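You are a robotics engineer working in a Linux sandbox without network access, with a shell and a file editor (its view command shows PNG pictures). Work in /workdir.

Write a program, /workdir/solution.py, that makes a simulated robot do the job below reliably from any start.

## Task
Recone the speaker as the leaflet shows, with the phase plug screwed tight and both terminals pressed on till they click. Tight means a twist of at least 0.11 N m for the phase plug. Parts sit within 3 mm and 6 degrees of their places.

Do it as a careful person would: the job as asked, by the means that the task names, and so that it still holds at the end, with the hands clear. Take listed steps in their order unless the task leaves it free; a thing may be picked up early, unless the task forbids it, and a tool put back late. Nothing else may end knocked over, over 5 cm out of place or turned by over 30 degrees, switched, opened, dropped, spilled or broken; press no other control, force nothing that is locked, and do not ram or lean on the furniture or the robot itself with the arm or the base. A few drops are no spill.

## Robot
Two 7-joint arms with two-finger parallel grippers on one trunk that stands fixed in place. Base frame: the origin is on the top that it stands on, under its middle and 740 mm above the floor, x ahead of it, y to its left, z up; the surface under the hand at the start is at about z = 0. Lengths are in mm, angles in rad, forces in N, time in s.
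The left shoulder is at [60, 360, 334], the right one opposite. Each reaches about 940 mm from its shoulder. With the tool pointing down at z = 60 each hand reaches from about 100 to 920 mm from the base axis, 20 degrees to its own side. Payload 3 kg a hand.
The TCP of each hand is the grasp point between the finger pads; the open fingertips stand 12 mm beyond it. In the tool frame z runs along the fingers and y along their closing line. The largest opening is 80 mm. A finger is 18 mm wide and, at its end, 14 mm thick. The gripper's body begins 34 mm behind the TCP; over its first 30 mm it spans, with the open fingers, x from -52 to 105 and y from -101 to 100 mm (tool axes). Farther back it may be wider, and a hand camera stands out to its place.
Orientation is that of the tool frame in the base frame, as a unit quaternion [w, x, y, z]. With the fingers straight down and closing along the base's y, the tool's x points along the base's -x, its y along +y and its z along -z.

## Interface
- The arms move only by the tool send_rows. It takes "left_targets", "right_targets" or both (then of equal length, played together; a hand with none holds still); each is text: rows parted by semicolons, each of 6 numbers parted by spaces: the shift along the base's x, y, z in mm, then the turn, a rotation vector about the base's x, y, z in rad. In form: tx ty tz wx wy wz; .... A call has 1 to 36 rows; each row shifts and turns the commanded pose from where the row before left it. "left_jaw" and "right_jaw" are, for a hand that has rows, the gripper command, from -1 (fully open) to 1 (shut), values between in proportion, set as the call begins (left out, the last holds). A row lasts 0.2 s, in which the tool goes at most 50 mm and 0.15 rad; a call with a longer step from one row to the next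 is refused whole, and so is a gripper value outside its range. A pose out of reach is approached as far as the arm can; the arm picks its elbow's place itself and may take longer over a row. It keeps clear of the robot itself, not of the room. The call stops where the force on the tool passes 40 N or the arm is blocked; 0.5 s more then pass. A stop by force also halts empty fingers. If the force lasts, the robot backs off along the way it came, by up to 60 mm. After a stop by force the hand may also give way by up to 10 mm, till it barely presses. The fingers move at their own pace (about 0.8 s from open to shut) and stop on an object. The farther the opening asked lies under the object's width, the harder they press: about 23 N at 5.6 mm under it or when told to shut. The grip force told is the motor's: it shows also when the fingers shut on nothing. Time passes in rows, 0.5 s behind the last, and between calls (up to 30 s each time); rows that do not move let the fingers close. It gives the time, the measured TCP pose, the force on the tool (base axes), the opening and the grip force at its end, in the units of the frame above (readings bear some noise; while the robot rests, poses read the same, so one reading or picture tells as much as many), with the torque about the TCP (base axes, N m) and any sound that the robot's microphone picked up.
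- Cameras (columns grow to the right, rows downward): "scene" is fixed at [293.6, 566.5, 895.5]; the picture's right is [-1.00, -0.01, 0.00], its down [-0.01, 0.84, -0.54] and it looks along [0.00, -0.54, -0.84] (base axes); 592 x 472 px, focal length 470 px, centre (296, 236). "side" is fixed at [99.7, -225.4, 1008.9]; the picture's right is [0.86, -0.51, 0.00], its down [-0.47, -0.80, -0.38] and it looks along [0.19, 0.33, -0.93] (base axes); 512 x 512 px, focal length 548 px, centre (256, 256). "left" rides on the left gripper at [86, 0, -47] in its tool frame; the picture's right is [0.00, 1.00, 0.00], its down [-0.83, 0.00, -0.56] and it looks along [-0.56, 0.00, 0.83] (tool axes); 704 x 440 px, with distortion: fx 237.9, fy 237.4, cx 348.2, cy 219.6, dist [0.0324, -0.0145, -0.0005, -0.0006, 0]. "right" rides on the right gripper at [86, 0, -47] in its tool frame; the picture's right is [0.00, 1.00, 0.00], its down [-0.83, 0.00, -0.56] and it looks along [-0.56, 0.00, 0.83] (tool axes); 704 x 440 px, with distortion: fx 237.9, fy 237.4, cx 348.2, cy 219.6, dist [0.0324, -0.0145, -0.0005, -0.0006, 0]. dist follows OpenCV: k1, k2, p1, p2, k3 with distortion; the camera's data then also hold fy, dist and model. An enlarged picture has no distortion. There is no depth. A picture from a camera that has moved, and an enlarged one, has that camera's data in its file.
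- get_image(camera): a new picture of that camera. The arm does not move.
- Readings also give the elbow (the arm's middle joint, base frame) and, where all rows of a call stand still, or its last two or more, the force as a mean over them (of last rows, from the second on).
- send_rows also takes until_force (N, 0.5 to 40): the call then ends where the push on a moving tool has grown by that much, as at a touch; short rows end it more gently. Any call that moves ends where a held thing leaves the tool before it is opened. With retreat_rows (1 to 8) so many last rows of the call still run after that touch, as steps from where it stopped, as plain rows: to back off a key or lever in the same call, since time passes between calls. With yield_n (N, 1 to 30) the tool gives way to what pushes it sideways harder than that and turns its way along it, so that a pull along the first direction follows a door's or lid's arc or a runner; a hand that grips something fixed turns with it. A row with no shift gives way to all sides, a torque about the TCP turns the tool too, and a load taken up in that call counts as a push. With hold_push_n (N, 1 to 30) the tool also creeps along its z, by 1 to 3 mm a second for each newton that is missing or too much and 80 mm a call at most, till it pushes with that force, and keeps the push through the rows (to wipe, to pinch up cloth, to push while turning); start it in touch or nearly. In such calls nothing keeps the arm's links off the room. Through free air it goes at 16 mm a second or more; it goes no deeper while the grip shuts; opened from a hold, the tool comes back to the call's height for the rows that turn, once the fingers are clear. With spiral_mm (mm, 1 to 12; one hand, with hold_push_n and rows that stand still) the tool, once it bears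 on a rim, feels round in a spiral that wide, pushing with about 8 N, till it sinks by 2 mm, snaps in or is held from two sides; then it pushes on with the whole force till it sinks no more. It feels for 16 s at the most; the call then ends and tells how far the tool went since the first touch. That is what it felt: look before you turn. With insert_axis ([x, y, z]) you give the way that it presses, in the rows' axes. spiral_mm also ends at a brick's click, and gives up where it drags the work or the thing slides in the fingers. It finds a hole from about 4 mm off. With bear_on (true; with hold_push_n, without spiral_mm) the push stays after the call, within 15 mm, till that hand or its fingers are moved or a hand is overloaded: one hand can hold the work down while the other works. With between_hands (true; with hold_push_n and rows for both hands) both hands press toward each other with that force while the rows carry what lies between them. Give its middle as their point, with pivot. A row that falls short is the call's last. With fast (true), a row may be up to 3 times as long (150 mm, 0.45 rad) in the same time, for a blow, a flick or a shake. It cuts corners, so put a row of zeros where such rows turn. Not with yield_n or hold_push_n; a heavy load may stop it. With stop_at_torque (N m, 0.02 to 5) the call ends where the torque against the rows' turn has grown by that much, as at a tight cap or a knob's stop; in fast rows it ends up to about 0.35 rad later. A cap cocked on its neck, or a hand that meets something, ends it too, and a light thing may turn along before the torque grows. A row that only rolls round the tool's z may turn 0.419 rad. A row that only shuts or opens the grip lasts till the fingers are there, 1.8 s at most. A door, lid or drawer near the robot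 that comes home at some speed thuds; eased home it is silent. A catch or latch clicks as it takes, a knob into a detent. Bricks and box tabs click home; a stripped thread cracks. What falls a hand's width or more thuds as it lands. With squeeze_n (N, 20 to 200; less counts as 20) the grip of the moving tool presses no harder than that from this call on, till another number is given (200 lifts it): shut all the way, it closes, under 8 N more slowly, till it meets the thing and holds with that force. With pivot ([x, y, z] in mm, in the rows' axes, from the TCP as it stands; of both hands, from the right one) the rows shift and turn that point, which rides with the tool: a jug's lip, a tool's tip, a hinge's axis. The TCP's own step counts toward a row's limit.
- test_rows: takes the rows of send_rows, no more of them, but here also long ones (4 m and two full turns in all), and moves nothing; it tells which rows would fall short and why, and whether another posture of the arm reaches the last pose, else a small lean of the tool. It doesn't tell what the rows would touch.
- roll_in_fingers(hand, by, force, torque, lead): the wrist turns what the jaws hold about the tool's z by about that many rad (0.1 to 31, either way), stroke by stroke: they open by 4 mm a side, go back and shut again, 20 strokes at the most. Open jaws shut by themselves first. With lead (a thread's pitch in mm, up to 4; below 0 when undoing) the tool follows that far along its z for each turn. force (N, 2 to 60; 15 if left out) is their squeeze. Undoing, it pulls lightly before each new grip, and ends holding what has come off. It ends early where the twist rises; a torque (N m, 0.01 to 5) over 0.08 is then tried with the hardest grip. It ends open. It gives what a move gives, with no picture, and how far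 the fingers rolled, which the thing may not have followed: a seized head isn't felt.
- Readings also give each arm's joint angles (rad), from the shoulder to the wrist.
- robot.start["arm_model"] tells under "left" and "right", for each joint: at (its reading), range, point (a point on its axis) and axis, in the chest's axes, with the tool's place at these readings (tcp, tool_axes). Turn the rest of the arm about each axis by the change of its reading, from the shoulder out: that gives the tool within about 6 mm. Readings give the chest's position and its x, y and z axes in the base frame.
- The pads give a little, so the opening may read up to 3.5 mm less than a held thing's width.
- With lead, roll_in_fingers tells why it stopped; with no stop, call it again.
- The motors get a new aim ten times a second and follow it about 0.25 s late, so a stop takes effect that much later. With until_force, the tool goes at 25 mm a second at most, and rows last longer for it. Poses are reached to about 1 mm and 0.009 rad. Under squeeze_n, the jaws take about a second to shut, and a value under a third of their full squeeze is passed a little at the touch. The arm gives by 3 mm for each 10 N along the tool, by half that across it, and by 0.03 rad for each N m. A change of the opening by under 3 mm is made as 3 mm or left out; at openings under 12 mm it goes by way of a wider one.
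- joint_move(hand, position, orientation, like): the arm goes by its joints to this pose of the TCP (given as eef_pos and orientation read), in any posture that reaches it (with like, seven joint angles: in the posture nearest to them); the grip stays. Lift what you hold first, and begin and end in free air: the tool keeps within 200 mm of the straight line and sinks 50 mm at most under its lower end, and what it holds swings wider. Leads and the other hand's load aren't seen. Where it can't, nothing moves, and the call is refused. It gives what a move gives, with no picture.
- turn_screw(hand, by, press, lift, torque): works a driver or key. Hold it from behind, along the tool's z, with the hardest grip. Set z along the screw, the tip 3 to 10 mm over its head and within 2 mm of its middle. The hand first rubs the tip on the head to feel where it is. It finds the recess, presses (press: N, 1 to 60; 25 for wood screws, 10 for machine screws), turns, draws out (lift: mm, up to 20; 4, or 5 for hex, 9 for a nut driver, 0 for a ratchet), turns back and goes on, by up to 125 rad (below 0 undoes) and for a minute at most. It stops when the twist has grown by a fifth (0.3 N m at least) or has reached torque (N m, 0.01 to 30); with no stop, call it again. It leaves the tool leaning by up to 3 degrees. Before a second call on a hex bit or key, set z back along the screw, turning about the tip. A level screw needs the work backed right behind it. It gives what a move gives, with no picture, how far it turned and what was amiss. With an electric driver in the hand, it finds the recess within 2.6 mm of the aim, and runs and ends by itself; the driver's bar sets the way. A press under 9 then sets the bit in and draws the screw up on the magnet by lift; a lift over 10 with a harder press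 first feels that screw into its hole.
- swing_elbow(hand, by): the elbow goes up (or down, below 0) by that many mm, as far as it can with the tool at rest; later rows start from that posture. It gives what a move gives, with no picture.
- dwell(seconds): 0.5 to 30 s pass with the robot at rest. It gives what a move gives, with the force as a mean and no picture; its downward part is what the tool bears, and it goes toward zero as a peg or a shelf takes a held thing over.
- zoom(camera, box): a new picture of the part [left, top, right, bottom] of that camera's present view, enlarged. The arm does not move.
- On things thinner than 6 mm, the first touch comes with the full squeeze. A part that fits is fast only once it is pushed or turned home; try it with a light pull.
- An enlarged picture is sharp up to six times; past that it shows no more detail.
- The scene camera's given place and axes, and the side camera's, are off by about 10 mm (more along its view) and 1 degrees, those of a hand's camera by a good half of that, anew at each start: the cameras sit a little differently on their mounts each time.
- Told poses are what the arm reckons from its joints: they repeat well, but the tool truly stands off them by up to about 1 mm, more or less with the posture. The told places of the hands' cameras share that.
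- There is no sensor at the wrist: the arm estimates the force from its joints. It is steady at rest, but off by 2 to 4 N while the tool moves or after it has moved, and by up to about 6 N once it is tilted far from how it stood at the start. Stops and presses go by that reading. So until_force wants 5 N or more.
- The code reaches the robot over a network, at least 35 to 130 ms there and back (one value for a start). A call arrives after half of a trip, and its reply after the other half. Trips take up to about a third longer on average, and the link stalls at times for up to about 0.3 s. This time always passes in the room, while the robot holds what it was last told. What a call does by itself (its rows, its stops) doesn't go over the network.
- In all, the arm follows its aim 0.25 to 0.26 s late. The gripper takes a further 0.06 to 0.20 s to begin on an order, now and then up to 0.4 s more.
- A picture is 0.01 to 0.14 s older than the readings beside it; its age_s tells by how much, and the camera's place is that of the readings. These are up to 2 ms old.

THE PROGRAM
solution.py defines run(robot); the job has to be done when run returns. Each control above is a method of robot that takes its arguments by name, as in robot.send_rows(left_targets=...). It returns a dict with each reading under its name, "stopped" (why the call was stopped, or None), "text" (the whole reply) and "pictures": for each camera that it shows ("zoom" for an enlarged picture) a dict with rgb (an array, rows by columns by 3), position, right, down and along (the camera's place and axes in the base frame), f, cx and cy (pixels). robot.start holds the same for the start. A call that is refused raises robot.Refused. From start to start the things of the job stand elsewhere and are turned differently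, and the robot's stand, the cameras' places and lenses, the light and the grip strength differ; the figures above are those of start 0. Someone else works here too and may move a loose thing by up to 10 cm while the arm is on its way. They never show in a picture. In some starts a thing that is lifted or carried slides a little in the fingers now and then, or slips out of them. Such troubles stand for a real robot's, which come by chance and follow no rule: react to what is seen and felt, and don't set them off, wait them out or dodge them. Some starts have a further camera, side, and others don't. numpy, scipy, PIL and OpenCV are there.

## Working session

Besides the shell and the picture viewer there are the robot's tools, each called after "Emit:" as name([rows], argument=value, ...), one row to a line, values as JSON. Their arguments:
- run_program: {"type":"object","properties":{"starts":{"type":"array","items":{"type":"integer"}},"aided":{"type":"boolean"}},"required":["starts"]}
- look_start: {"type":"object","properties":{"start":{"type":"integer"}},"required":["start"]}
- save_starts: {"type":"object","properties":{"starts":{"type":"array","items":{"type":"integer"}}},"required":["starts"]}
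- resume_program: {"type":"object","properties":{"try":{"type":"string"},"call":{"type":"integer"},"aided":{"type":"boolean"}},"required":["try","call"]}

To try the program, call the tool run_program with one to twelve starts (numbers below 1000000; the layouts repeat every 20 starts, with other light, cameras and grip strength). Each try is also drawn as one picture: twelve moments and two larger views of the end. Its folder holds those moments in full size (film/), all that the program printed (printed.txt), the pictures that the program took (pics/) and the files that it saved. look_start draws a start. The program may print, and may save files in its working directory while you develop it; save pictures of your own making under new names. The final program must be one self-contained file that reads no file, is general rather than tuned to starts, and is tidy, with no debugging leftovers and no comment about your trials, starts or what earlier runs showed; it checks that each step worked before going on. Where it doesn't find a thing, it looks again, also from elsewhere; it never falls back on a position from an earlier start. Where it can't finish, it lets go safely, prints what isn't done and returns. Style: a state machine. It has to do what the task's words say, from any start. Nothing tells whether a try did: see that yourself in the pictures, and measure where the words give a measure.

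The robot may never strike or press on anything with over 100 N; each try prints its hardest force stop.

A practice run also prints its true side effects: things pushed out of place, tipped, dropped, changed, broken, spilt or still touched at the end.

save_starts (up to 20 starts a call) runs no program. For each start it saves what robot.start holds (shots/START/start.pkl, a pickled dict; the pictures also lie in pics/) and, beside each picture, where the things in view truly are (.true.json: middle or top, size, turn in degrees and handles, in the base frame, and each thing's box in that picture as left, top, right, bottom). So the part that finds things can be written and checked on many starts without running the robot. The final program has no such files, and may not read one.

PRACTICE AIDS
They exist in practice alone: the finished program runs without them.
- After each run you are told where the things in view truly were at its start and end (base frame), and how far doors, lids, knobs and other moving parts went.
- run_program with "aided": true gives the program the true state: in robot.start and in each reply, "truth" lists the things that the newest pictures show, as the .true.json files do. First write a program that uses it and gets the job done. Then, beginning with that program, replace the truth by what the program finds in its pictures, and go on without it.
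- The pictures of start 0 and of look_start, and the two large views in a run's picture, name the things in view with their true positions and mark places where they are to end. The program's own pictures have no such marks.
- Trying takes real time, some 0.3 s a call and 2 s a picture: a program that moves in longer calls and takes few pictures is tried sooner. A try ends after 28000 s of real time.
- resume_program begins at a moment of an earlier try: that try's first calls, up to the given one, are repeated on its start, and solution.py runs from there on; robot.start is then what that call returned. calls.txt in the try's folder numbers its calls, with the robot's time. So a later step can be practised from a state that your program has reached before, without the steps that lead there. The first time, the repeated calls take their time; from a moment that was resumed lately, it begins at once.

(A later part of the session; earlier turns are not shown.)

```bash
cd /workdir; cat src/e_arm.py src/f_plan.py
```

```text
# ---------------------------------------------------------------------------------------------
# The arms
# ---------------------------------------------------------------------------------------------

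MOST_ROWS = 36
FINGERTIP, PAD_HALF_WIDTH = 12.0, 9.0
HAND_BODY = np.vstack([
    Box((-18, -102, -110), (18, 102, -34)).surface(8),
    Box((-52, -16, -81), (-30, 16, -45)).surface(6),
    Box((-11.5, -13, -24), (11.5, 13, 0), shift(84.5, 0, -56.5) @ turn(y=-34 * DEG)).surface(6),
    Lathe([(0, -109), (45, -109), (48, -290), (0, -290)]).surface(14)])
HAND_CORE = [(0, 71, -52), (0, -71, -52), (67, 0, -60), (0, 45, -10), (0, -45, -10), (0, 0, -120), (0, 0, -210)]
MAST_CORE = np.linspace((-30, 0, 0), (-30, 0, 700), 30)
BALL = np.array([ray / length(ray) for ray in np.array(list(itertools.product((-1, 0, 1), repeat=3))) if ray.any()])


def finger_boxes(narrow, wide):
    """The space, in the tool's frame, that the fingers take up between two openings."""
    return [box for side in (1, -1) for box in (
        Box((-PAD_HALF_WIDTH, side * narrow / 2, -12), (PAD_HALF_WIDTH, side * (wide / 2 + 14), FINGERTIP)),
        Box((-10, side * (narrow / 2 + 2), -36), (10, side * (wide / 2 + 26), -12)))]


@cache
def finger_points(narrow, wide):
    return np.vstack([box.surface(4) for box in finger_boxes(narrow, wide)])


class Arm:
    """One arm: its kinematics, its moves and its camera. `readings` is shared and holds the latest reply."""

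    def __init__(self, robot, side, readings, park):
        self.robot, self.side, self.readings, self.park = robot, side, readings, park
        model = readings["arm_model"][side]
        chest = shift(*readings["chest position"])
        self.zero, self.limits = np.array(model["at"]), np.array(model["range"]) + (0.08, -0.08)
        self.pivots, self.axes = apply(chest, model["point"]), np.array(model["axis"], float)
        self.axes /= length(self.axes)[:, None]
        self.tool = chest @ shift(*model["tcp"])
        self.tool[:3, :3] = np.transpose(model["tool_axes"])
        self.shoulder = self.pivots[0]
        self.aim, self.clicked = self.pose, False
        self.camera = Camera()
        self.lens = readings["pictures"][side]
        self.eye = invert(self.pose) @ camera_pose(self.lens)

    def read(self, name):
        return self.readings[f"{self.side}_{name}"]

    @property
    def pose(self):
        return shift(*self.read("eef_pos")) @ from_quaternion(*self.read("orientation"))

    @property
    def joints(self):
        return np.array(self.read("joint angles"), float)

    @property
    def parked(self):
        return length((self.pose - self.park)[:3, 3]) < 10

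    def distance_to(self, point):
        return length((point - self.shoulder)[:2])

    def chain(self, joints):
        """The tool's pose, and a point and the direction of each joint's axis."""
        pose, pivots, axes = np.eye(4), [], []
        for pivot, axis, angle in zip(self.pivots, self.axes, joints - self.zero):
            pivots.append(apply(pose, pivot))
            axes.append(pose[:3, :3] @ axis)
            pose = pose @ turn(*axis * angle)
            pose[:3, 3] = pivots[-1] - pose[:3, :3] @ pivot
        return pose @ self.tool, np.array(pivots), np.array(axes)

    def solve(self, pose, joints=None):
        """Joint angles for a pose, with the elbow up and as little twisted as may be; None if out of reach."""
        if joints is None:
            sign, bearing = np.sign(self.axes[0, 2]), heading_of(pose[:3, 3] - self.shoulder)
            roll, middle = sign * (bearing - heading_of(pose[:3, 1]) + 90 * DEG), self.limits[6].mean()
            joints = np.array([sign * bearing, 0.4, 0, 2.2, 0, 1.3, middle + math.remainder(roll - middle, 2 * math.pi)])
        weights = np.array([1, 1, 0.2, 1, 1, 1, 1])
        for _ in range(25):
            tool, pivots, axes = self.chain(joints)
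            error = difference(tool, pose) / (300, 300, 300, 1, 1, 1)
            if abs(error).max() < 1e-3:
                return joints
            slopes = np.c_[np.cross(axes, tool[:3, 3] - pivots) / 300, axes].T * weights
            step = weights * (slopes.T @ np.linalg.solve(slopes @ slopes.T + 1e-3 * np.eye(6), error))
            joints = np.clip(joints + step / max(1, abs(step).max() / 0.5), *self.limits.T)
        return None

    def links(self, joints):
        """Points on the elbow, the forearm and the wrist."""
        _, pivots, axes = self.chain(joints)
        elbow, wrist = pivots[3], pivots[5]
        centres = [elbow + side * 55 * axes[3] for side in (1, -1)]
        centres += [elbow + share * (wrist - elbow) + side * 65 * axes[5] for share in (0.5, 0.75, 1) for side in (1, 0, -1)]
        return (np.array(centres)[:, None] + 58 * BALL).reshape(-1, 3)

    def gap_to_robot(self, joints):
        """How much farther the hand and the wrist are from the mast and the other arm's shoulder than the robot wants."""
        tool, pivots, _ = self.chain(joints)
        core = np.vstack([apply(tool, HAND_CORE), pivots[5]])[:, None]
        other = self.shoulder * (1, -1, 1)
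        posts = np.vstack([np.linspace(other * (1, 1, 0), other, 12), np.linspace(other - (0, 75, 0), other + (0, 75, 0), 7)])
        return min(length(core - posts).min() - 132, length(core - MAST_CORE).min() - 78)

    def call(self, control, **arguments):
        reply = getattr(self.robot, control)(**arguments)
        self.readings.update(reply)
        self.clicked |= "heard: snap" in reply["text"]
        return reply

    def steps(self, poses, pace, turn_pace=0.13):
        """Rows that lead from the commanded pose through the poses, `pace` mm a row at the most."""
        rows = []
        for step in map(difference, [self.aim, *poses], poses):
            count = int(max(length(step[:3]) / pace, length(step[3:]) / turn_pace)) + 1
            rows += [step / count] * count
        return rows

    def targets(self, rows):
        return {f"{self.side}_targets": "; ".join(" ".join(f"{value:.5f}" for value in row) for row in rows)}

    def can_follow(self, legs):
        """Whether the robot finds the way through these lists of poses in reach and clear of itself."""
        poses = [pose for leg in legs for pose in leg[::-(len(leg) // 24 + 1)][::-1]]
        rows = self.steps(poses, math.inf, math.inf)
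        try:
            return "every row is in reach" in self.robot.test_rows(**self.targets(rows))["text"]
        except self.robot.Refused:
            return False

    def move(self, *poses, pace=40, **options):
        """Go through the poses, and tell whether the tool got to the last one unhindered."""
        goal, rows = poses[-1], self.steps(poses, pace)
        way = (goal - self.aim)[:3, 3]
        for first in range(0, len(rows), MOST_ROWS):
            reply = self.call("send_rows", **self.targets(rows[first:first + MOST_ROWS]), **options)
            if "as much as was asked" in reply["text"]:
                self.aim = shift(*way * ((self.pose - goal)[:3, 3] @ way) / (way @ way)) @ goal
                return False
            if reply["stopped"]:
                break
        arrived = not reply["stopped"] and length((self.pose - goal)[:3, 3]) < 12
        self.aim = goal if arrived else self.pose
        return arrived

    def rise(self, height, **options):
        return self.move(raised(self.aim, height), **options)

    def steer(self, goal, pace=4):
        """Make the short move that takes the measured pose, and not just the commanded one, to the goal."""
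        return self.move(goal @ invert(self.pose) @ self.aim, pace=pace, until_force=8)

    def unwind(self):
        """Go to the parking pose by the joints, in the plainest posture."""
        try:
            self.call("joint_move", hand=self.side, position=self.park[:3, 3].tolist(),
                      orientation=to_quaternion(self.park), like=self.solve(self.park).tolist())
        except self.robot.Refused:
            pass
        self.aim = self.pose

    def grip(self, opening):
        if abs(opening - self.read("opening")) > 2:
            self.call("send_rows", **self.targets([np.zeros(6)]), **{f"{self.side}_jaw": 1 - opening / 40})

    def look(self, point=None, size=None):
        """A picture that is `size` high at the point, or else of the camera's whole view."""
        frame = np.array(np.shape(self.lens["rgb"])[1::-1])
        centre = half = frame / 2
        if point is not None:
            seen = apply(invert(self.pose @ self.eye @ self.camera.mount), point)
            scale = self.lens["f"] / max(seen[2], 1)
            half = half * np.clip(size * scale / frame[1], 1 / 6, 1)
            centre = np.clip(seen[:2] * scale + (self.lens["cx"], self.lens["cy"]), half, frame - half)
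        reply = self.call("zoom", camera=self.side, box=np.r_[centre - half, centre + half].astype(int).tolist())
        opening = self.read("opening")
        fingers = Thing(Model("fingers", finger_boxes(opening - 1, opening + 3)), self.pose)
        return Picture(reply["pictures"]["zoom"], self.camera, fingers)


# ---------------------------------------------------------------------------------------------
# Planning: where to look from, how to take a thing, where to put it, and by which way
# ---------------------------------------------------------------------------------------------

SEAT, TURN, SHIFT = range(3)
TRAVEL_HEIGHTS = (0, 90, 130, 170, 210, 260)
TRAVEL_MARGIN = 21
JOINT_LEVERS = np.array([500, 200, 100, 150, 100, 150, 260])
SET_DOWN_AREA = (200, -330), (470, 430)


@dataclass
class Take:
    """A way to take a thing: to seat it, to turn it by a quarter, or to shift it to where it can be taken better."""
    purpose: int
    model: Model
    hold: np.ndarray
    width: float
    end_tilts: tuple = ()
    cost: float = 0.0
    arm: Arm = None
    opening: float = 0.0

    @property
    def release(self):
        return min(80, self.width + self.model.grip.release - self.model.grip.width)


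def tip_depth(tilt):
    """How far under the tool's point the fingers reach at this tilt."""
    return FINGERTIP * math.cos(tilt) + PAD_HALF_WIDTH * abs(math.sin(tilt))


def quarter_turn(tilt):
    """The tilts at which to set down a cylinder; it drops by the last few degrees of the turn itself."""
    return tuple(tilt - math.copysign(90 - left, tilt) * DEG for left in (0, 6, 12))


def upright_takes(thing):
    model, grip = thing.model, thing.model.grip
    spots = [(turn(z=angle), 0) for angle in angles(24)]
    if model is GASKET:
        spots = [(shift(-GASKET_RADIUS) @ turn(z=aside * DEG) @ shift(GASKET_RADIUS) @ turn(z=way * DEG), abs(aside) / 5)
                 for aside in (0, 15, -15, 28, -28) for way in (90, -90)]
    for (spot, cost), tilt in itertools.product(spots, np.radians([0, 20, -20, 35, -30])):
        hold = spot @ shift(-grip.ahead, 0, grip.height + tip_depth(tilt) - FINGERTIP) @ pointing(0, tilt)
        yield Take(SHIFT if tilt else SEAT, model, hold, grip.width, (tilt,), cost + abs(tilt))


def upside_down_takes(thing):
    model = thing.model
    for heading, tilt in itertools.product(angles(12), np.radians([48, -30])):
        aside = math.copysign(max(0, tip_depth(tilt) + 2 - model.radius), tilt)
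        pose = thing.flipped().pose @ turn(z=heading) @ shift(aside, 0, max(17, 0.55 * model.height)) @ pointing(0, tilt)
        yield Take(TURN, model, invert(thing.pose) @ pose, model.grip.width, quarter_turn(tilt))


def over_lying(thing, along, facing, tilt, lowest, aside=0):
    """The hold that has the tool over a lying cylinder's axis, with the fingertips no lower than `lowest`."""
    x, y, z = apply(thing.pose, (0, 0, along))
    pose = shift(x, y, max(z, lowest + tip_depth(tilt))) @ turn(z=heading_of(thing.pose[:3, 2]) + facing)
    return invert(thing.pose) @ pose @ shift(aside) @ pointing(0, tilt)


def standing_up_takes(thing, floor):
    model = thing.model
    for tilt, share in itertools.product(np.radians([48, 42, 36, -30, -24]), (0.55, 0.68)):
        hold = over_lying(thing, max(17, share * model.height), math.pi * (tilt < 0), tilt, floor + 2)
        yield Take(TURN, model, hold, model.grip.width, quarter_turn(tilt), 3 * share - abs(tilt))


def shifting_takes(thing, floor):
    """A lying cylinder is best shifted by its sides or its ends; if need be askew, or from above a tray's rim."""
    model, top = thing.model, thing.points[:, 2].max()
    for facing, tilt, aside, lowest in itertools.product(
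            angles(16), np.radians([0, 20, -20, 35, -30, 48]), (0, 5, -5), (floor + 2, TRAY_RIM + 2)):
        sin, cos = abs(math.sin(facing)), abs(math.cos(facing))
        by_ends, askew = cos < 0.1, min(sin, cos) > 0.1
        deep_enough = lowest < (top - 5 if by_ends and model is not PLUG else top - model.radius - 3)
        if deep_enough and not (askew and sin > 0.5 and model.height > 30):
            width = model.height if by_ends else model.grip.width * cos + sin * min(model.height, 24)
            cost = abs(tilt) + abs(aside) / 6 + (lowest - floor) / 6 + 4 * askew + by_ends * model.height / 30
            yield Take(SHIFT, model, over_lying(thing, model.height / 2, facing, tilt, lowest, aside), width, (tilt,), cost)


def stretch(arm, pose):
    """A rough cost of a place: least at middle reach."""
    return ((arm.distance_to(pose[:3, 3]) - 520) / 170) ** 2


def strain(arm, pose):
    """A rough cost of a pose: least at middle reach, with the hand turned the way that the arm points."""
    bearing = heading_of(pose[:3, 3] - arm.shoulder) + 90 * DEG
    return stretch(arm, pose) + 0.3 * math.remainder(heading_of(pose[:3, 1]) - bearing, 2 * math.pi) ** 2


class Planner:
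    """Plans among the things of the world as they are now, leaving out those in `without`."""

    def __init__(self, arms, world, *without):
        self.arms, self.world, self.without = arms, world, without
        self.relief, self.surroundings = Relief(world, *without), Relief(world, *without, *FIXTURES)

    def room(self, pose, narrow, wide):
        """The margin that the hand keeps at a pose while its fingers go between two openings; 0 if too little."""
        fingers, body = apply(pose, finger_points(narrow, wide)), apply(pose, HAND_BODY)
        kept = itertools.takewhile(lambda m: self.relief.clears(fingers, m, 1) and self.relief.clears(body, 2 * m),
                                   (1.5, 3, 6))
        return max(kept, default=0)

    def allows(self, arm, joints, margin):
        return joints is not None and arm.gap_to_robot(joints) > margin - 9 and self.surroundings.clears(arm.links(joints), margin)

    def ladder(self, arm, pose, joints=None):
        """The pose, raised to one travelling height after another as far as the arm can, with its joint angles."""
        margin = 12 if joints is None else 1.5
        for height in TRAVEL_HEIGHTS:
            rung = raised(pose, max(0, height - pose[2, 3]))
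            joints = arm.solve(rung, joints)
            if not self.allows(arm, joints, margin):
                return
            yield rung, joints

    def reaches(self, arm, pose):
        return len(list(itertools.islice(self.ladder(arm, pose), 4))) == 4

    def routes(self, arm, goal, load):
        """Clear ways to the goal, the lowest first. Each has three legs: up, across and down.

        On the way across, the tool turns as an even move of the joints would turn it, and goes
        either straight or round the shoulder.
        """
        starts = list(self.ladder(arm, arm.aim, arm.joints)) or [(arm.aim, arm.joints)]
        ends = list(self.ladder(arm, goal))
        opening = round(arm.read("opening"))
        hand = np.vstack([HAND_BODY, finger_points(opening, opening), load])

        def is_clear(pose, near):
            leaving = abs(near - first) @ JOINT_LEVERS < 75
            return (self.relief.clears(apply(pose, hand), 12 if leaving else TRAVEL_MARGIN)
                    and self.allows(arm, arm.solve(pose, near), 1.5 if leaving else 6))

        heights = None
        for level in range(len(TRAVEL_HEIGHTS) if ends else 0):
            (start, first), (end, last) = starts[:level + 1][-1], ends[:level + 1][-1]
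            if heights != (start[2, 3], end[2, 3]):
                heights = start[2, 3], end[2, 3]
                path = np.linspace(first, last, int(abs(last - first) @ JOINT_LEVERS / 36) + 2)
                arc = [arm.chain(joints)[0] for joints in path]
                line = np.linspace(start[:3, 3], end[:3, 3], len(path))
                for across in ([shift(*point - pose[:3, 3]) @ pose for point, pose in zip(line, arc)], arc):
                    if all(map(is_clear, across, path)):
                        yield [start], [*across[1:-1], end], [goal]

    def view(self, arm, point, heading, elevation, distance):
        """The pose from which the arm's camera looks at a point; None if the arm cannot go there."""
        pose = pointing(heading, elevation - math.asin(arm.eye[2, 2]))
        eye = pose @ arm.eye
        pose = shift(*point - distance * eye[:3, 2] - eye[:3, 3]) @ pose
        hand = apply(pose, np.vstack([HAND_BODY, finger_points(80, 80)]))
        return pose if self.relief.clears(hand, TRAVEL_MARGIN) and self.reaches(arm, pose) else None

    def views(self, thing, arms, wanted):
        """Arms and poses from which to see a thing well, the best first. A lying cylinder is seen along its axis."""
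        def cost(option):
            arm, heading, (elevation, distance) = option
            across = math.sin(heading - heading_of(axis)) ** 2 * (abs(axis[2]) < 0.5)
            return strain(arm, shift(*thing.middle) @ pointing(heading)) + 6 * across + abs(distance - wanted) / 30

        axis, others = thing.pose[:3, 2], self.world.others(thing)
        stands = [(58 * DEG, 190), (50 * DEG, 215), (70 * DEG, 230), (58 * DEG, 270), (85 * DEG, 290), (45 * DEG, 330)]
        for arm, heading, stand in sorted(itertools.product(arms, angles(18), stands), key=cost):
            pose = self.view(arm, thing.middle, heading, *stand)
            if pose is not None:
                eye = (pose @ arm.eye)[:3, 3]
                if thing in self.world.speaker or np.any([t.hides(thing.points, eye) for t in others], 0).mean() < 0.4:
                    yield arm, pose

    def takes(self, thing, seats):
        """The ways to take a thing after which it can also be put somewhere, the best first."""
        model, upward, floor = thing.model, thing.pose[2, 2], self.world.floor(thing.middle)
        seats = [seat for seat in seats if seat.model is model]
        if upward > 0.8 or not model.rolls:
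            ways = upright_takes(thing)
        elif upward < -0.8:
            ways = upside_down_takes(thing)
        else:
            ways = itertools.chain(standing_up_takes(thing, floor), shifting_takes(thing, floor))
        for _, alike in itertools.groupby(sorted(ways, key=lambda way: way.purpose), lambda way: way.purpose):
            options = []
            for way in alike:
                pose, wide = thing.pose @ way.hold, min(80, way.width + model.grip.approach - model.grip.width)
                for opening, penalty in ((wide, 0), (way.release, 1), (way.width + 5, 3)):
                    room = self.room(pose, way.width, opening)
                    for arm in self.arms * bool(room):
                        at_seat = stretch(arm, self.world.place(seats[0])) * (way.purpose == SEAT)
                        cost = way.cost + penalty + 6 / room + strain(arm, pose) + at_seat
                        options.append(replace(way, arm=arm, opening=opening, cost=cost))
                    if room >= 3:
                        break
            for take in sorted(options, key=lambda option: option.cost):
                if self.reaches(take.arm, thing.pose @ take.hold):
                    ends = self.seatings(take, seats) if take.purpose == SEAT else self.set_downs(take, thing.middle)
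                    if next(ends, None) is not None:
                        yield take

    def is_vacant(self, seat):
        middle = Thing(seat.model, self.world.place(seat)).middle
        return all(length(thing.middle - middle) > 25 for thing in self.world.loose(seat.model) if thing not in self.without)

    def seatings(self, take, seats):
        """The seats that a take allows, each with a turn of the part about its axis, the best first."""
        options = []
        for seat, spin in itertools.product(seats, [0] if take.model.yaws else angles(36)):
            pose = self.world.place(seat) @ turn(z=spin) @ take.hold
            room = seat.model is take.model and self.is_vacant(seat) and self.room(pose, take.release, take.release)
            if room:
                mouth = raised(self.world.place(seat), seat.entry)[None, :3, 3]
                eye = (raised(pose, seat.entry) @ take.arm.eye)[:3, 3]
                hidden = any(thing.hides(mouth, eye)[0] for thing in self.world.speaker)
                options.append((3 / room + 3 * hidden + strain(take.arm, pose), seat, spin, pose))
        for _, seat, spin, pose in sorted(options, key=lambda option: option[0]):
            if self.reaches(take.arm, pose):
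                yield seat, spin

    @cached_property
    def free_places(self):
        """Level places on the bench and in the trays, each with the radius that is free around it."""
        places = grid(*SET_DOWN_AREA, 30).reshape(-1, 3)
        places[:, 2] = self.world.floor(places)
        level = self.relief.heights <= TRAY_FLOOR
        free = cv2.distanceTransform(level.astype(np.uint8), cv2.DIST_L2, 5) * Relief.CELL
        return places, free[self.relief.cells(places)]

    def set_downs(self, take, origin):
        """Tool poses at which a take can set its thing down, in the open and in easy reach, the best first."""
        model, arm = take.model, take.arm
        places, free = self.free_places
        cost = (length(places - origin) / 300 + ((length((places - arm.shoulder)[:, :2]) - 520) / 130) ** 2
                - np.minimum(free, 80) / 25 - places[:, 2] / 3)
        cost[(free < model.reach + 15) | (length(places - origin) < 50 * (take.purpose == SHIFT))] = np.inf
        for place in places[np.argsort(cost)[:min(10, np.isfinite(cost).sum())]]:
            options = []
            for heading, (rank, tilt) in itertools.product(angles(12), enumerate(take.end_tilts)):
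                thing = Thing(model, pointing(heading, tilt) @ invert(take.hold))
                pose = shift(*place - (*thing.middle[:2], thing.points[:, 2].min())) @ pointing(heading, tilt)
                room = self.room(pose, take.release, take.release)
                if room:
                    options.append((9 / room + rank / 2 + strain(arm, pose), pose))
            for _, pose in sorted(options, key=lambda option: option[0]):
                if self.reaches(arm, pose) and self.can_go_on(Thing(model, pose @ invert(take.hold))):
                    yield pose

    def can_go_on(self, thing):
        """Whether a cylinder that is left lying like this can be stood up from there."""
        if abs(thing.pose[2, 2]) > 0.8:
            return True
        turns = standing_up_takes(thing, self.world.floor(thing.middle))
        return any(self.room(thing.pose @ way.hold, way.width, way.model.grip.approach) >= 3
                   and any(self.reaches(arm, thing.pose @ way.hold) for arm in self.arms) for way in turns)
```

```bash
cd /workdir; cat src/a_geometry.py src/b_models.py
```

```text
"""Recone a loudspeaker with a two-armed robot.

Everything is found with the hand cameras: a search by colour proposes poses, and a fit of the
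thing's edges makes them exact. A state machine (class Job) then takes the leaflet's steps in
order: find the part, pick it, stand it up if it lies, seat it, fasten it, and check it.

Lengths are in mm and angles in rad. A pose is a 4 x 4 matrix, in the base frame unless said otherwise.
"""
import itertools
import math
from collections import Counter
from dataclasses import dataclass, field, replace
from functools import cache, cached_property

import cv2
import numpy as np

DEG = math.pi / 180


# ---------------------------------------------------------------------------------------------
# Poses
# ---------------------------------------------------------------------------------------------

def shift(x=0.0, y=0.0, z=0.0):
    pose = np.eye(4)
    pose[:3, 3] = x, y, z
    return pose


def turn(x=0.0, y=0.0, z=0.0):
    """The pose that turns by a rotation vector."""
    pose = np.eye(4)
    pose[:3, :3] = cv2.Rodrigues(np.array([x, y, z], float))[0]
    return pose


def nudge(step):
    """The pose made of a shift and a rotation vector."""
    return shift(*step[:3]) @ turn(*step[3:])


def turned(pose, vector):
    """The pose turned about its own origin by a rotation vector in base axes."""
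    return shift(*pose[:3, 3]) @ turn(*vector) @ shift(*-pose[:3, 3]) @ pose


def raised(pose, height):
    return shift(z=height) @ pose


def invert(pose):
    return np.linalg.inv(pose)


def apply(pose, points):
    return np.asarray(points, float) @ pose[:3, :3].T + pose[:3, 3]


def difference(start, end):
    """The shift and the rotation vector, in base axes, that lead from one pose to another."""
    rotation = cv2.Rodrigues(end[:3, :3] @ start[:3, :3].T)[0].ravel()
    return np.r_[end[:3, 3] - start[:3, 3], rotation]


def length(vectors):
    return np.linalg.norm(vectors, axis=-1)


def lean(pose, other=np.eye(4)):
    """The angle between the z axes of two poses."""
    return math.acos(np.clip(pose[:3, 2] @ other[:3, 2], -1, 1))


def angles(count, span=2 * math.pi):
    return np.arange(count) * span / count


def heading_of(vector):
    return math.atan2(vector[1], vector[0])


def grid(low, high, spacing):
    """Points (x, y, 0) that fill a rectangle, in rows of equal y."""
    x, y = np.meshgrid(np.arange(low[0], high[0], spacing), np.arange(low[1], high[1], spacing))
    return np.dstack([x, y, 0.0 * x])


def from_quaternion(w, x, y, z):
    size = math.hypot(x, y, z)
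    return turn(*np.array([x, y, z]) * 2 * math.atan2(size, w) / max(size, 1e-12))


def to_quaternion(pose):
    vector = difference(np.eye(4), pose)[3:]
    angle = length(vector)
    return [math.cos(angle / 2)] + (vector * math.sin(angle / 2) / max(angle, 1e-12)).tolist()


def pointing(heading=0.0, tilt=0.0):
    """The tool pointing down with its camera behind it; a tilt leans the wrist along the heading."""
    return turn(z=heading) @ turn(y=tilt) @ np.diag([-1.0, 1.0, -1.0, 1.0])


# ---------------------------------------------------------------------------------------------
# Shapes. Each tells its surface points, the edges seen from an eye, and what it hides.
# ---------------------------------------------------------------------------------------------

class Box:
    def __init__(self, low, high, at=np.eye(4), drawn=True):
        self.low, self.high = np.minimum(low, high).astype(float), np.maximum(low, high).astype(float)
        self.at, self.back, self.drawn = at, invert(at), drawn

    def _ticks(self, axis, spacing):
        count = int((self.high[axis] - self.low[axis]) / spacing) + 2
        return np.linspace(self.low[axis], self.high[axis], count)

    def surface(self, spacing):
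        faces = []
        for axis in range(3):
            ticks = [self._ticks(i, math.inf if i == axis else spacing) for i in range(3)]
            faces.append(np.stack(np.meshgrid(*ticks), -1).reshape(-1, 3))
        return apply(self.at, np.vstack(faces))

    def edges(self, eye, spacing):
        points, tangents = [np.empty((0, 3))], [np.empty((0, 3))]
        for axis in range(3):
            size = self.high[axis] - self.low[axis]
            if self.drawn and size > 2.5:
                ticks = [self._ticks(i, min(spacing, size / 3.5) if i == axis else math.inf) for i in range(3)]
                ticks[axis] = (ticks[axis][1:] + ticks[axis][:-1]) / 2
                points.append(np.stack(np.meshgrid(*ticks), -1).reshape(-1, 3))
                tangents.append(np.tile(self.at[:3, axis], (len(points[-1]), 1)))
        return apply(self.at, np.vstack(points)), np.vstack(tangents)

    def hides(self, points, eye):
        points = apply(self.back, points)
        rays = apply(self.back, eye) - points + 1e-9
        near, far = (self.low + 0.05 - points) / rays, (self.high - 0.05 - points) / rays
        enter, leave = np.minimum(near, far).max(1), np.maximum(near, far).min(1)
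        return (leave > np.maximum(enter, 1 / length(rays))) & (enter < 1)


class Lathe:
    """A profile of (radius, height) pairs swept about z, by `span` to either side of x.

    `rings` are the circles that show as edges; `outlined` adds the silhouette of the walls.
    """

    def __init__(self, profile, rings=(), at=np.eye(4), span=math.pi, outlined=False):
        self.profile, self.rings = np.array(profile, float), rings
        self.at, self.back, self.span, self.outlined = at, invert(at), span, outlined
        self.along = np.diff(self.profile, axis=0)
        self.normal = self.along[:, ::-1] * [1, -1] / length(self.along)[:, None]
        self.level = (self.normal * self.profile[:-1]).sum(1)

    def _sections(self, spacing):
        """Points along the profile, with the number of the segment that each lies on."""
        counts = (length(self.along) / spacing).astype(int) + 1
        segment = np.repeat(np.arange(len(counts)), counts)
        share = np.concatenate([(np.arange(n) + 0.5) / n for n in counts])
        return self.profile[segment] + share[:, None] * self.along[segment], segment

    def _ring(self, radius, height, spacing):
        count = max(12, int(2 * self.span * radius / spacing))
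        angle = ((np.arange(count) + 0.5) / count * 2 - 1) * self.span
        cos, sin = np.cos(angle), np.sin(angle)
        return np.c_[radius * cos, radius * sin, np.full(count, height)], np.c_[-sin, cos, 0 * cos]

    def surface(self, spacing):
        sections = np.vstack([self._sections(spacing)[0], self.profile])
        return apply(self.at, np.vstack([self._ring(r, z, spacing)[0] for r, z in sections]))

    def edges(self, eye, spacing):
        found = [(np.empty((0, 3)), np.empty((0, 3)))] + [self._ring(r, z, spacing) for r, z in self.rings]
        if self.outlined:
            eye = apply(self.back, eye)
            sections, segment = self._sections(spacing)
            outward, upward = self.normal[segment].T
            cos = (self.level[segment] - upward * eye[2]) / (outward * math.hypot(*eye[:2]) + 1e-9)
            for side in (1, -1):
                angle = heading_of(eye) + side * np.arccos(np.clip(cos, -1, 1))
                radial = np.c_[np.cos(angle), np.sin(angle)]
                points = np.c_[radial * sections[:, :1], sections[:, 1]]
                tangents = np.cross(np.c_[radial * outward[:, None], upward], eye - points)
                found.append((points[abs(cos) < 1], (tangents / length(tangents)[:, None])[abs(cos) < 1]))
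        points, tangents = map(np.vstack, zip(*found))
        return apply(self.at, points), tangents @ self.at[:3, :3].T

    def hides(self, points, eye):
        points = apply(self.back, points)
        rays = apply(self.back, eye) - points
        reach = length(rays)[:, None]
        (x, y, z), (dx, dy, dz) = points.T[:, :, None], (rays / reach).T[:, :, None]
        outward, upward = self.normal.T
        start, rate = self.level - upward * z, -upward * dz
        a = outward ** 2 * (dx * dx + dy * dy) - rate ** 2 + 1e-14
        b = outward ** 2 * (x * dx + y * dy) - start * rate
        c = outward ** 2 * (x * x + y * y) - start ** 2
        root = np.sqrt(np.maximum(b * b - a * c, 0))
        hidden = np.zeros(len(points), bool)
        for t in ((-b - root) / a, (-b + root) / a):
            radius = np.hypot(x + t * dx, y + t * dy)
            dr, dh = radius - self.profile[:-1, 0], z + t * dz - self.profile[:-1, 1]
            share = (dr * self.along[:, 0] + dh * self.along[:, 1]) / (self.along ** 2).sum(1)
            hit = (t > 1.5) & (t < reach) & (abs(share - 0.5) <= 0.5) & (abs(dr * outward + dh * upward) < 1e-3)
            hidden |= (hit & (x + t * dx >= radius * math.cos(self.span))).any(1)
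        return hidden


# ---------------------------------------------------------------------------------------------
# The things of the job. A part's origin is at its foot and its z axis points up when it is seated.
# ---------------------------------------------------------------------------------------------

@dataclass(frozen=True)
class Grip:
    """How a part is taken from above: the tool's height over its foot, the fingers' openings, and how far
    the part stands ahead of the pads' middle."""
    height: float
    width: float
    approach: float
    release: float
    ahead: float = 0.0


@dataclass(eq=False)
class Model:
    """A kind of thing. `marks` are its coloured patches as (colour, shapes); by default it is all of one colour."""
    name: str
    shapes: list
    colour: str = None
    margin: float = 3.0
    yaws: float = 0.0
    stock: int = 1
    grip: Grip = None
    rolls: bool = False
    roughness: float = 0.25
    marks: list = None

    def __post_init__(self):
        self.marks = self.marks or [(self.colour, self.shapes)]
        self.surface = np.vstack([shape.surface(1.5) for shape in self.shapes])
        self.sparse = self.surface[::len(self.surface) // 600 + 1]
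        self.height = self.surface[:, 2].max()
        self.radius = length(self.surface[:, :2]).max()
        self.reach = length(self.surface - (0, 0, self.height / 2)).max()

    @cached_property
    def rests(self):
        """The ways in which it rests on a flat top: (pose, the range of turns that look different, probes)."""
        rests = [(np.eye(4), self.yaws)]
        if self.rolls:
            rests.append((shift(-self.height / 2, 0, self.radius) @ turn(y=90 * DEG), 360 * DEG))
        return [(pose, yaws, [self._probes(shapes, pose) for _, shapes in self.marks]) for pose, yaws in rests]

    def _probes(self, shapes, pose):
        """Points just inside and just outside of the shapes' outline, seen from above."""
        points = apply(pose, np.vstack([shape.surface(1.0) for shape in shapes]))
        corner = points[:, :2].min(0) - 5
        cells = np.rint((points[:, :2] - corner) * 2).astype(int)
        mask = np.zeros(cells.max(0)[::-1] + 10, np.uint8)
        mask[cells[:, 1], cells[:, 0]] = 1
        mask = cv2.morphologyEx(mask, cv2.MORPH_CLOSE, np.ones((4, 4), np.uint8))
        outline = max(cv2.findContours(mask, cv2.RETR_EXTERNAL, cv2.CHAIN_APPROX_NONE)[0], key=len)[:, 0] / 2
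        chosen = np.linspace(0, len(outline), 32, endpoint=False).astype(int)
        inward = (np.roll(outline, -5, 0) - np.roll(outline, 5, 0))[chosen, ::-1] * [1, -1]
        inward = np.c_[inward / length(inward)[:, None], np.zeros(len(chosen))]
        rim = np.array([(*xy, points[length(points[:, :2] - xy) < 2.5, 2].mean()) for xy in outline[chosen] + corner])
        return np.array([rim + self.margin * inward, rim - self.margin * inward])


@dataclass(eq=False)
class Thing:
    model: Model
    pose: np.ndarray
    quality: float = 0.0

    @property
    def middle(self):
        return apply(self.pose, (0, 0, self.model.height / 2))

    @property
    def points(self):
        return apply(self.pose, self.model.sparse)

    def become(self, other):
        self.pose, self.quality = other.pose, other.quality

    def flipped(self):
        """The same thing with its ends swapped."""
        return Thing(self.model, self.pose @ shift(z=self.model.height) @ turn(x=math.pi), self.quality)

    def overlaps(self, other):
        """Whether the two stand on much the same patch of the bench."""
        hulls = [cv2.convexHull(thing.points[:, :2].astype(np.float32)) for thing in (self, other)]
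        return cv2.intersectConvexConvex(*hulls)[0] > 0.4 * min(map(cv2.contourArea, hulls))

    def hides(self, points, eye):
        rays = points - eye
        near = length(np.cross(self.middle - eye, rays)) < length(rays) * self.model.reach
        if near.any():
            back = invert(self.pose)
            points, eye = apply(back, points[near]), apply(back, eye)
            near[near] = np.any([shape.hides(points, eye) for shape in self.model.shapes], axis=0)
        return near


def tray_model(colour, half_x, half_y):
    shapes, corner = [], 12.0
    for quarter, (far, wide) in enumerate([(half_x, half_y), (half_y, half_x)] * 2):
        at, half = turn(z=quarter * 90 * DEG), wide - corner
        shapes.append(Lathe([(2, -half), (2, half)], at=at @ shift(far - 2, 0, TRAY_RIM - 2) @ turn(x=90 * DEG), outlined=True))
        shapes.append(Lathe([(corner, 0), (corner, TRAY_RIM), (corner - 4, TRAY_RIM), (corner - 4, 0)], span=45 * DEG,
                            at=at @ shift(far - corner, half) @ turn(z=45 * DEG)))
    top = Box((-half_x, -half_y, TRAY_RIM - 2), (half_x, half_y, TRAY_RIM - 2))
    return Model(colour + " tray", shapes, margin=8, yaws=180 * DEG, marks=[(colour, [top])])


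def board_shapes(at):
    pins = [Lathe([(2, 0), (2, 7), (0, 10.3)], [(11.5, 0), (4, 0)], at=at @ shift(y=y)) for y in (20, -20)]
    return [Box((-12.5, -35.6, -3), (12.5, 35.6, 0), at), *pins]


def terminal_model(name, colour):
    body = Lathe([(0, 0), (7.2, 0), (7.9, 0.7), (7.9, 19.1), (7.2, 19.8), (0, 19.8)], [(7.2, 0.1), (7.2, 19.6)], outlined=True)
    return Model(name, [body], colour, grip=Grip(20, 15, 30, 24, ahead=3), rolls=True, roughness=0.35)


TRAY_FLOOR, TRAY_RIM = 5.0, 13.0
GASKET_RADIUS, GASKET_SPAN = 82.5, 0.745
BOARD_AT = shift(-111, 0, 34.2)
BLACK_PIN, RED_PIN = BOARD_AT @ shift(y=20), BOARD_AT @ shift(y=-20)

BOARD = Model("terminal board", board_shapes(np.eye(4)))
BASKET = Model("basket", [
    Lathe([(91, 77.2), (91, 85.5), (89.5, 85.5), (89, 80.2), (74, 80.2), (74, 77.2), (91, 77.2)],
          [(91, 77.2), (91, 85.5), (89.6, 85.5), (74, 80.2), (74, 77.2)]),
    Lathe([(49, 0), (49, 43.6), (40, 43.6), (40, 33.6), (20, 33.6), (20, 12), (14.3, 12), (14.3, 47.6), (12.5, 49.6),
           (3, 49.6), (3, 59.6), (0, 59.6)], [(49, 43.6), (40, 43.6), (40, 33.6), (20, 33.6), (14.3, 47.6), (12.5, 49.6)]),
    *[Box((85.3, -1.9, 80.2), (89.4, 1.9, 85.5), turn(z=45 * DEG + angle)) for angle in angles(4)],
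    *board_shapes(BOARD_AT),
], yaws=360 * DEG, marks=[("red", [Lathe([(0, 0), (11.5, 0)], at=RED_PIN)]), ("cream", board_shapes(BOARD_AT)[:1])])
LEAFLET = Model("leaflet", [Box((0, -210, 0), (3, 210, 326), turn(y=36 * DEG))], margin=10, yaws=60 * DEG,
                marks=[("paper", [Box((0, -210, 0), (1, 210, 90), turn(y=36 * DEG))])])
TRAYS = [tray_model("cream", 125, 125), tray_model("green", 125, 120)]
PEG = Model("peg", [Lathe([(12, 0), (12, 12), (0, 12)], [(12, 0), (12, 12)], outlined=True)], "warm")

COIL = Model("voice coil", [Lathe([(14.9, 0), (16.7, 0), (16.7, 50), (14.9, 50), (14.9, 0)],
                                  [(16.7, 0), (16.7, 50), (14.9, 50)], outlined=True)],
             "warm", 2.5, grip=Grip(47, 32, 56, 42), rolls=True)
SPIDER = Model("spider", [Lathe([(17.3, 0), (46, 0), (46, 1), (20.4, 1), (20.4, 11.3), (17.3, 11.3), (17.3, 0)],
                                [(46, 0), (46, 1), (20.4, 11.3), (17.3, 11.3), (17.3, 0)])],
               "warm", 4, grip=Grip(17.5, 40, 60, 50))
SURROUND = Lathe([(66, 25.6), (71.5, 29), (77, 25.2), (84.5, 25.2)], [(66, 25.6), (84.5, 25.1)])
CONE = Model("cone", [Lathe([(17.3, 0), (40, 15), (66, 25.6)]), SURROUND,
                      Lathe([(17.3, 4), (24.8, 27.6), (23.4, 27.9)], [(24.8, 27.6), (23.4, 27.9)])],
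             margin=6, grip=Grip(33.5, 48, 64, 58), marks=[("dark", [SURROUND])])
GASKET = Model("gasket", [
    Lathe([(77, 0), (88, 0), (88, 12), (77, 12), (77, 0)], [(77, 0), (88, 0), (88, 12), (77, 12)],
          at=shift(-GASKET_RADIUS), span=GASKET_SPAN),
    *[Box((77, 0, 0), (88, -0.3 * end, 12), shift(-GASKET_RADIUS) @ turn(z=end * GASKET_SPAN)) for end in (1, -1)],
], "warm", yaws=360 * DEG, stock=4, grip=Grip(18.5, 10.5, 27, 19))
DOME = [(13 * math.cos(angle), 45.5 + 17.5 * math.sin(angle)) for angle in np.linspace(0, 90 * DEG, 13)]
PLUG = Model("phase plug", [Lathe([(0, 0), (13, 0), *DOME], [(13, 0)], outlined=True)], "warm",
             grip=Grip(50, 25, 46, 39), rolls=True)
BLACK, RED = terminal_model("black terminal", "dark"), terminal_model("red terminal", "red")
PARTS = [COIL, SPIDER, CONE, GASKET, PLUG, BLACK, RED]

MAST = Model("mast", [Box((-60, -32, 0), (34, 32, 70), drawn=False), Box((-60, -25, 0), (5, 25, 700), drawn=False),
                      Lathe([(45, 0), (45, 20), (0, 20)])])
ARM_BASE = Model("arm base", [Lathe([(75, 0), (75, 420), (0, 420)]), Box((-155, -95, 0), (15, 95, 100), drawn=False)])
FIXTURES = [Thing(MAST, shift()), Thing(ARM_BASE, shift(60, 360)), Thing(ARM_BASE, shift(60, -360))]


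@dataclass(frozen=True, eq=False)
class Seat:
    """A part's place in the basket. It may first touch `entry` above it, and is screwed or pressed down `rest`."""
    model: Model
    pose: np.ndarray
    entry: float
    rest: float = 0.0


STEPS = [
    [Seat(COIL, shift(z=12), 48)],
    [Seat(SPIDER, shift(z=43.7), 19)],
    [Seat(CONE, shift(z=56.4), 6)],
    [Seat(GASKET, turn(z=angle) @ shift(GASKET_RADIUS - 0.3, 0, 82), 5) for angle in angles(4)],
    [Seat(PLUG, shift(z=49.6), 35, rest=4.5)],
    [Seat(BLACK, BLACK_PIN, 11, rest=1), Seat(RED, RED_PIN, 11, rest=1)],
]
```

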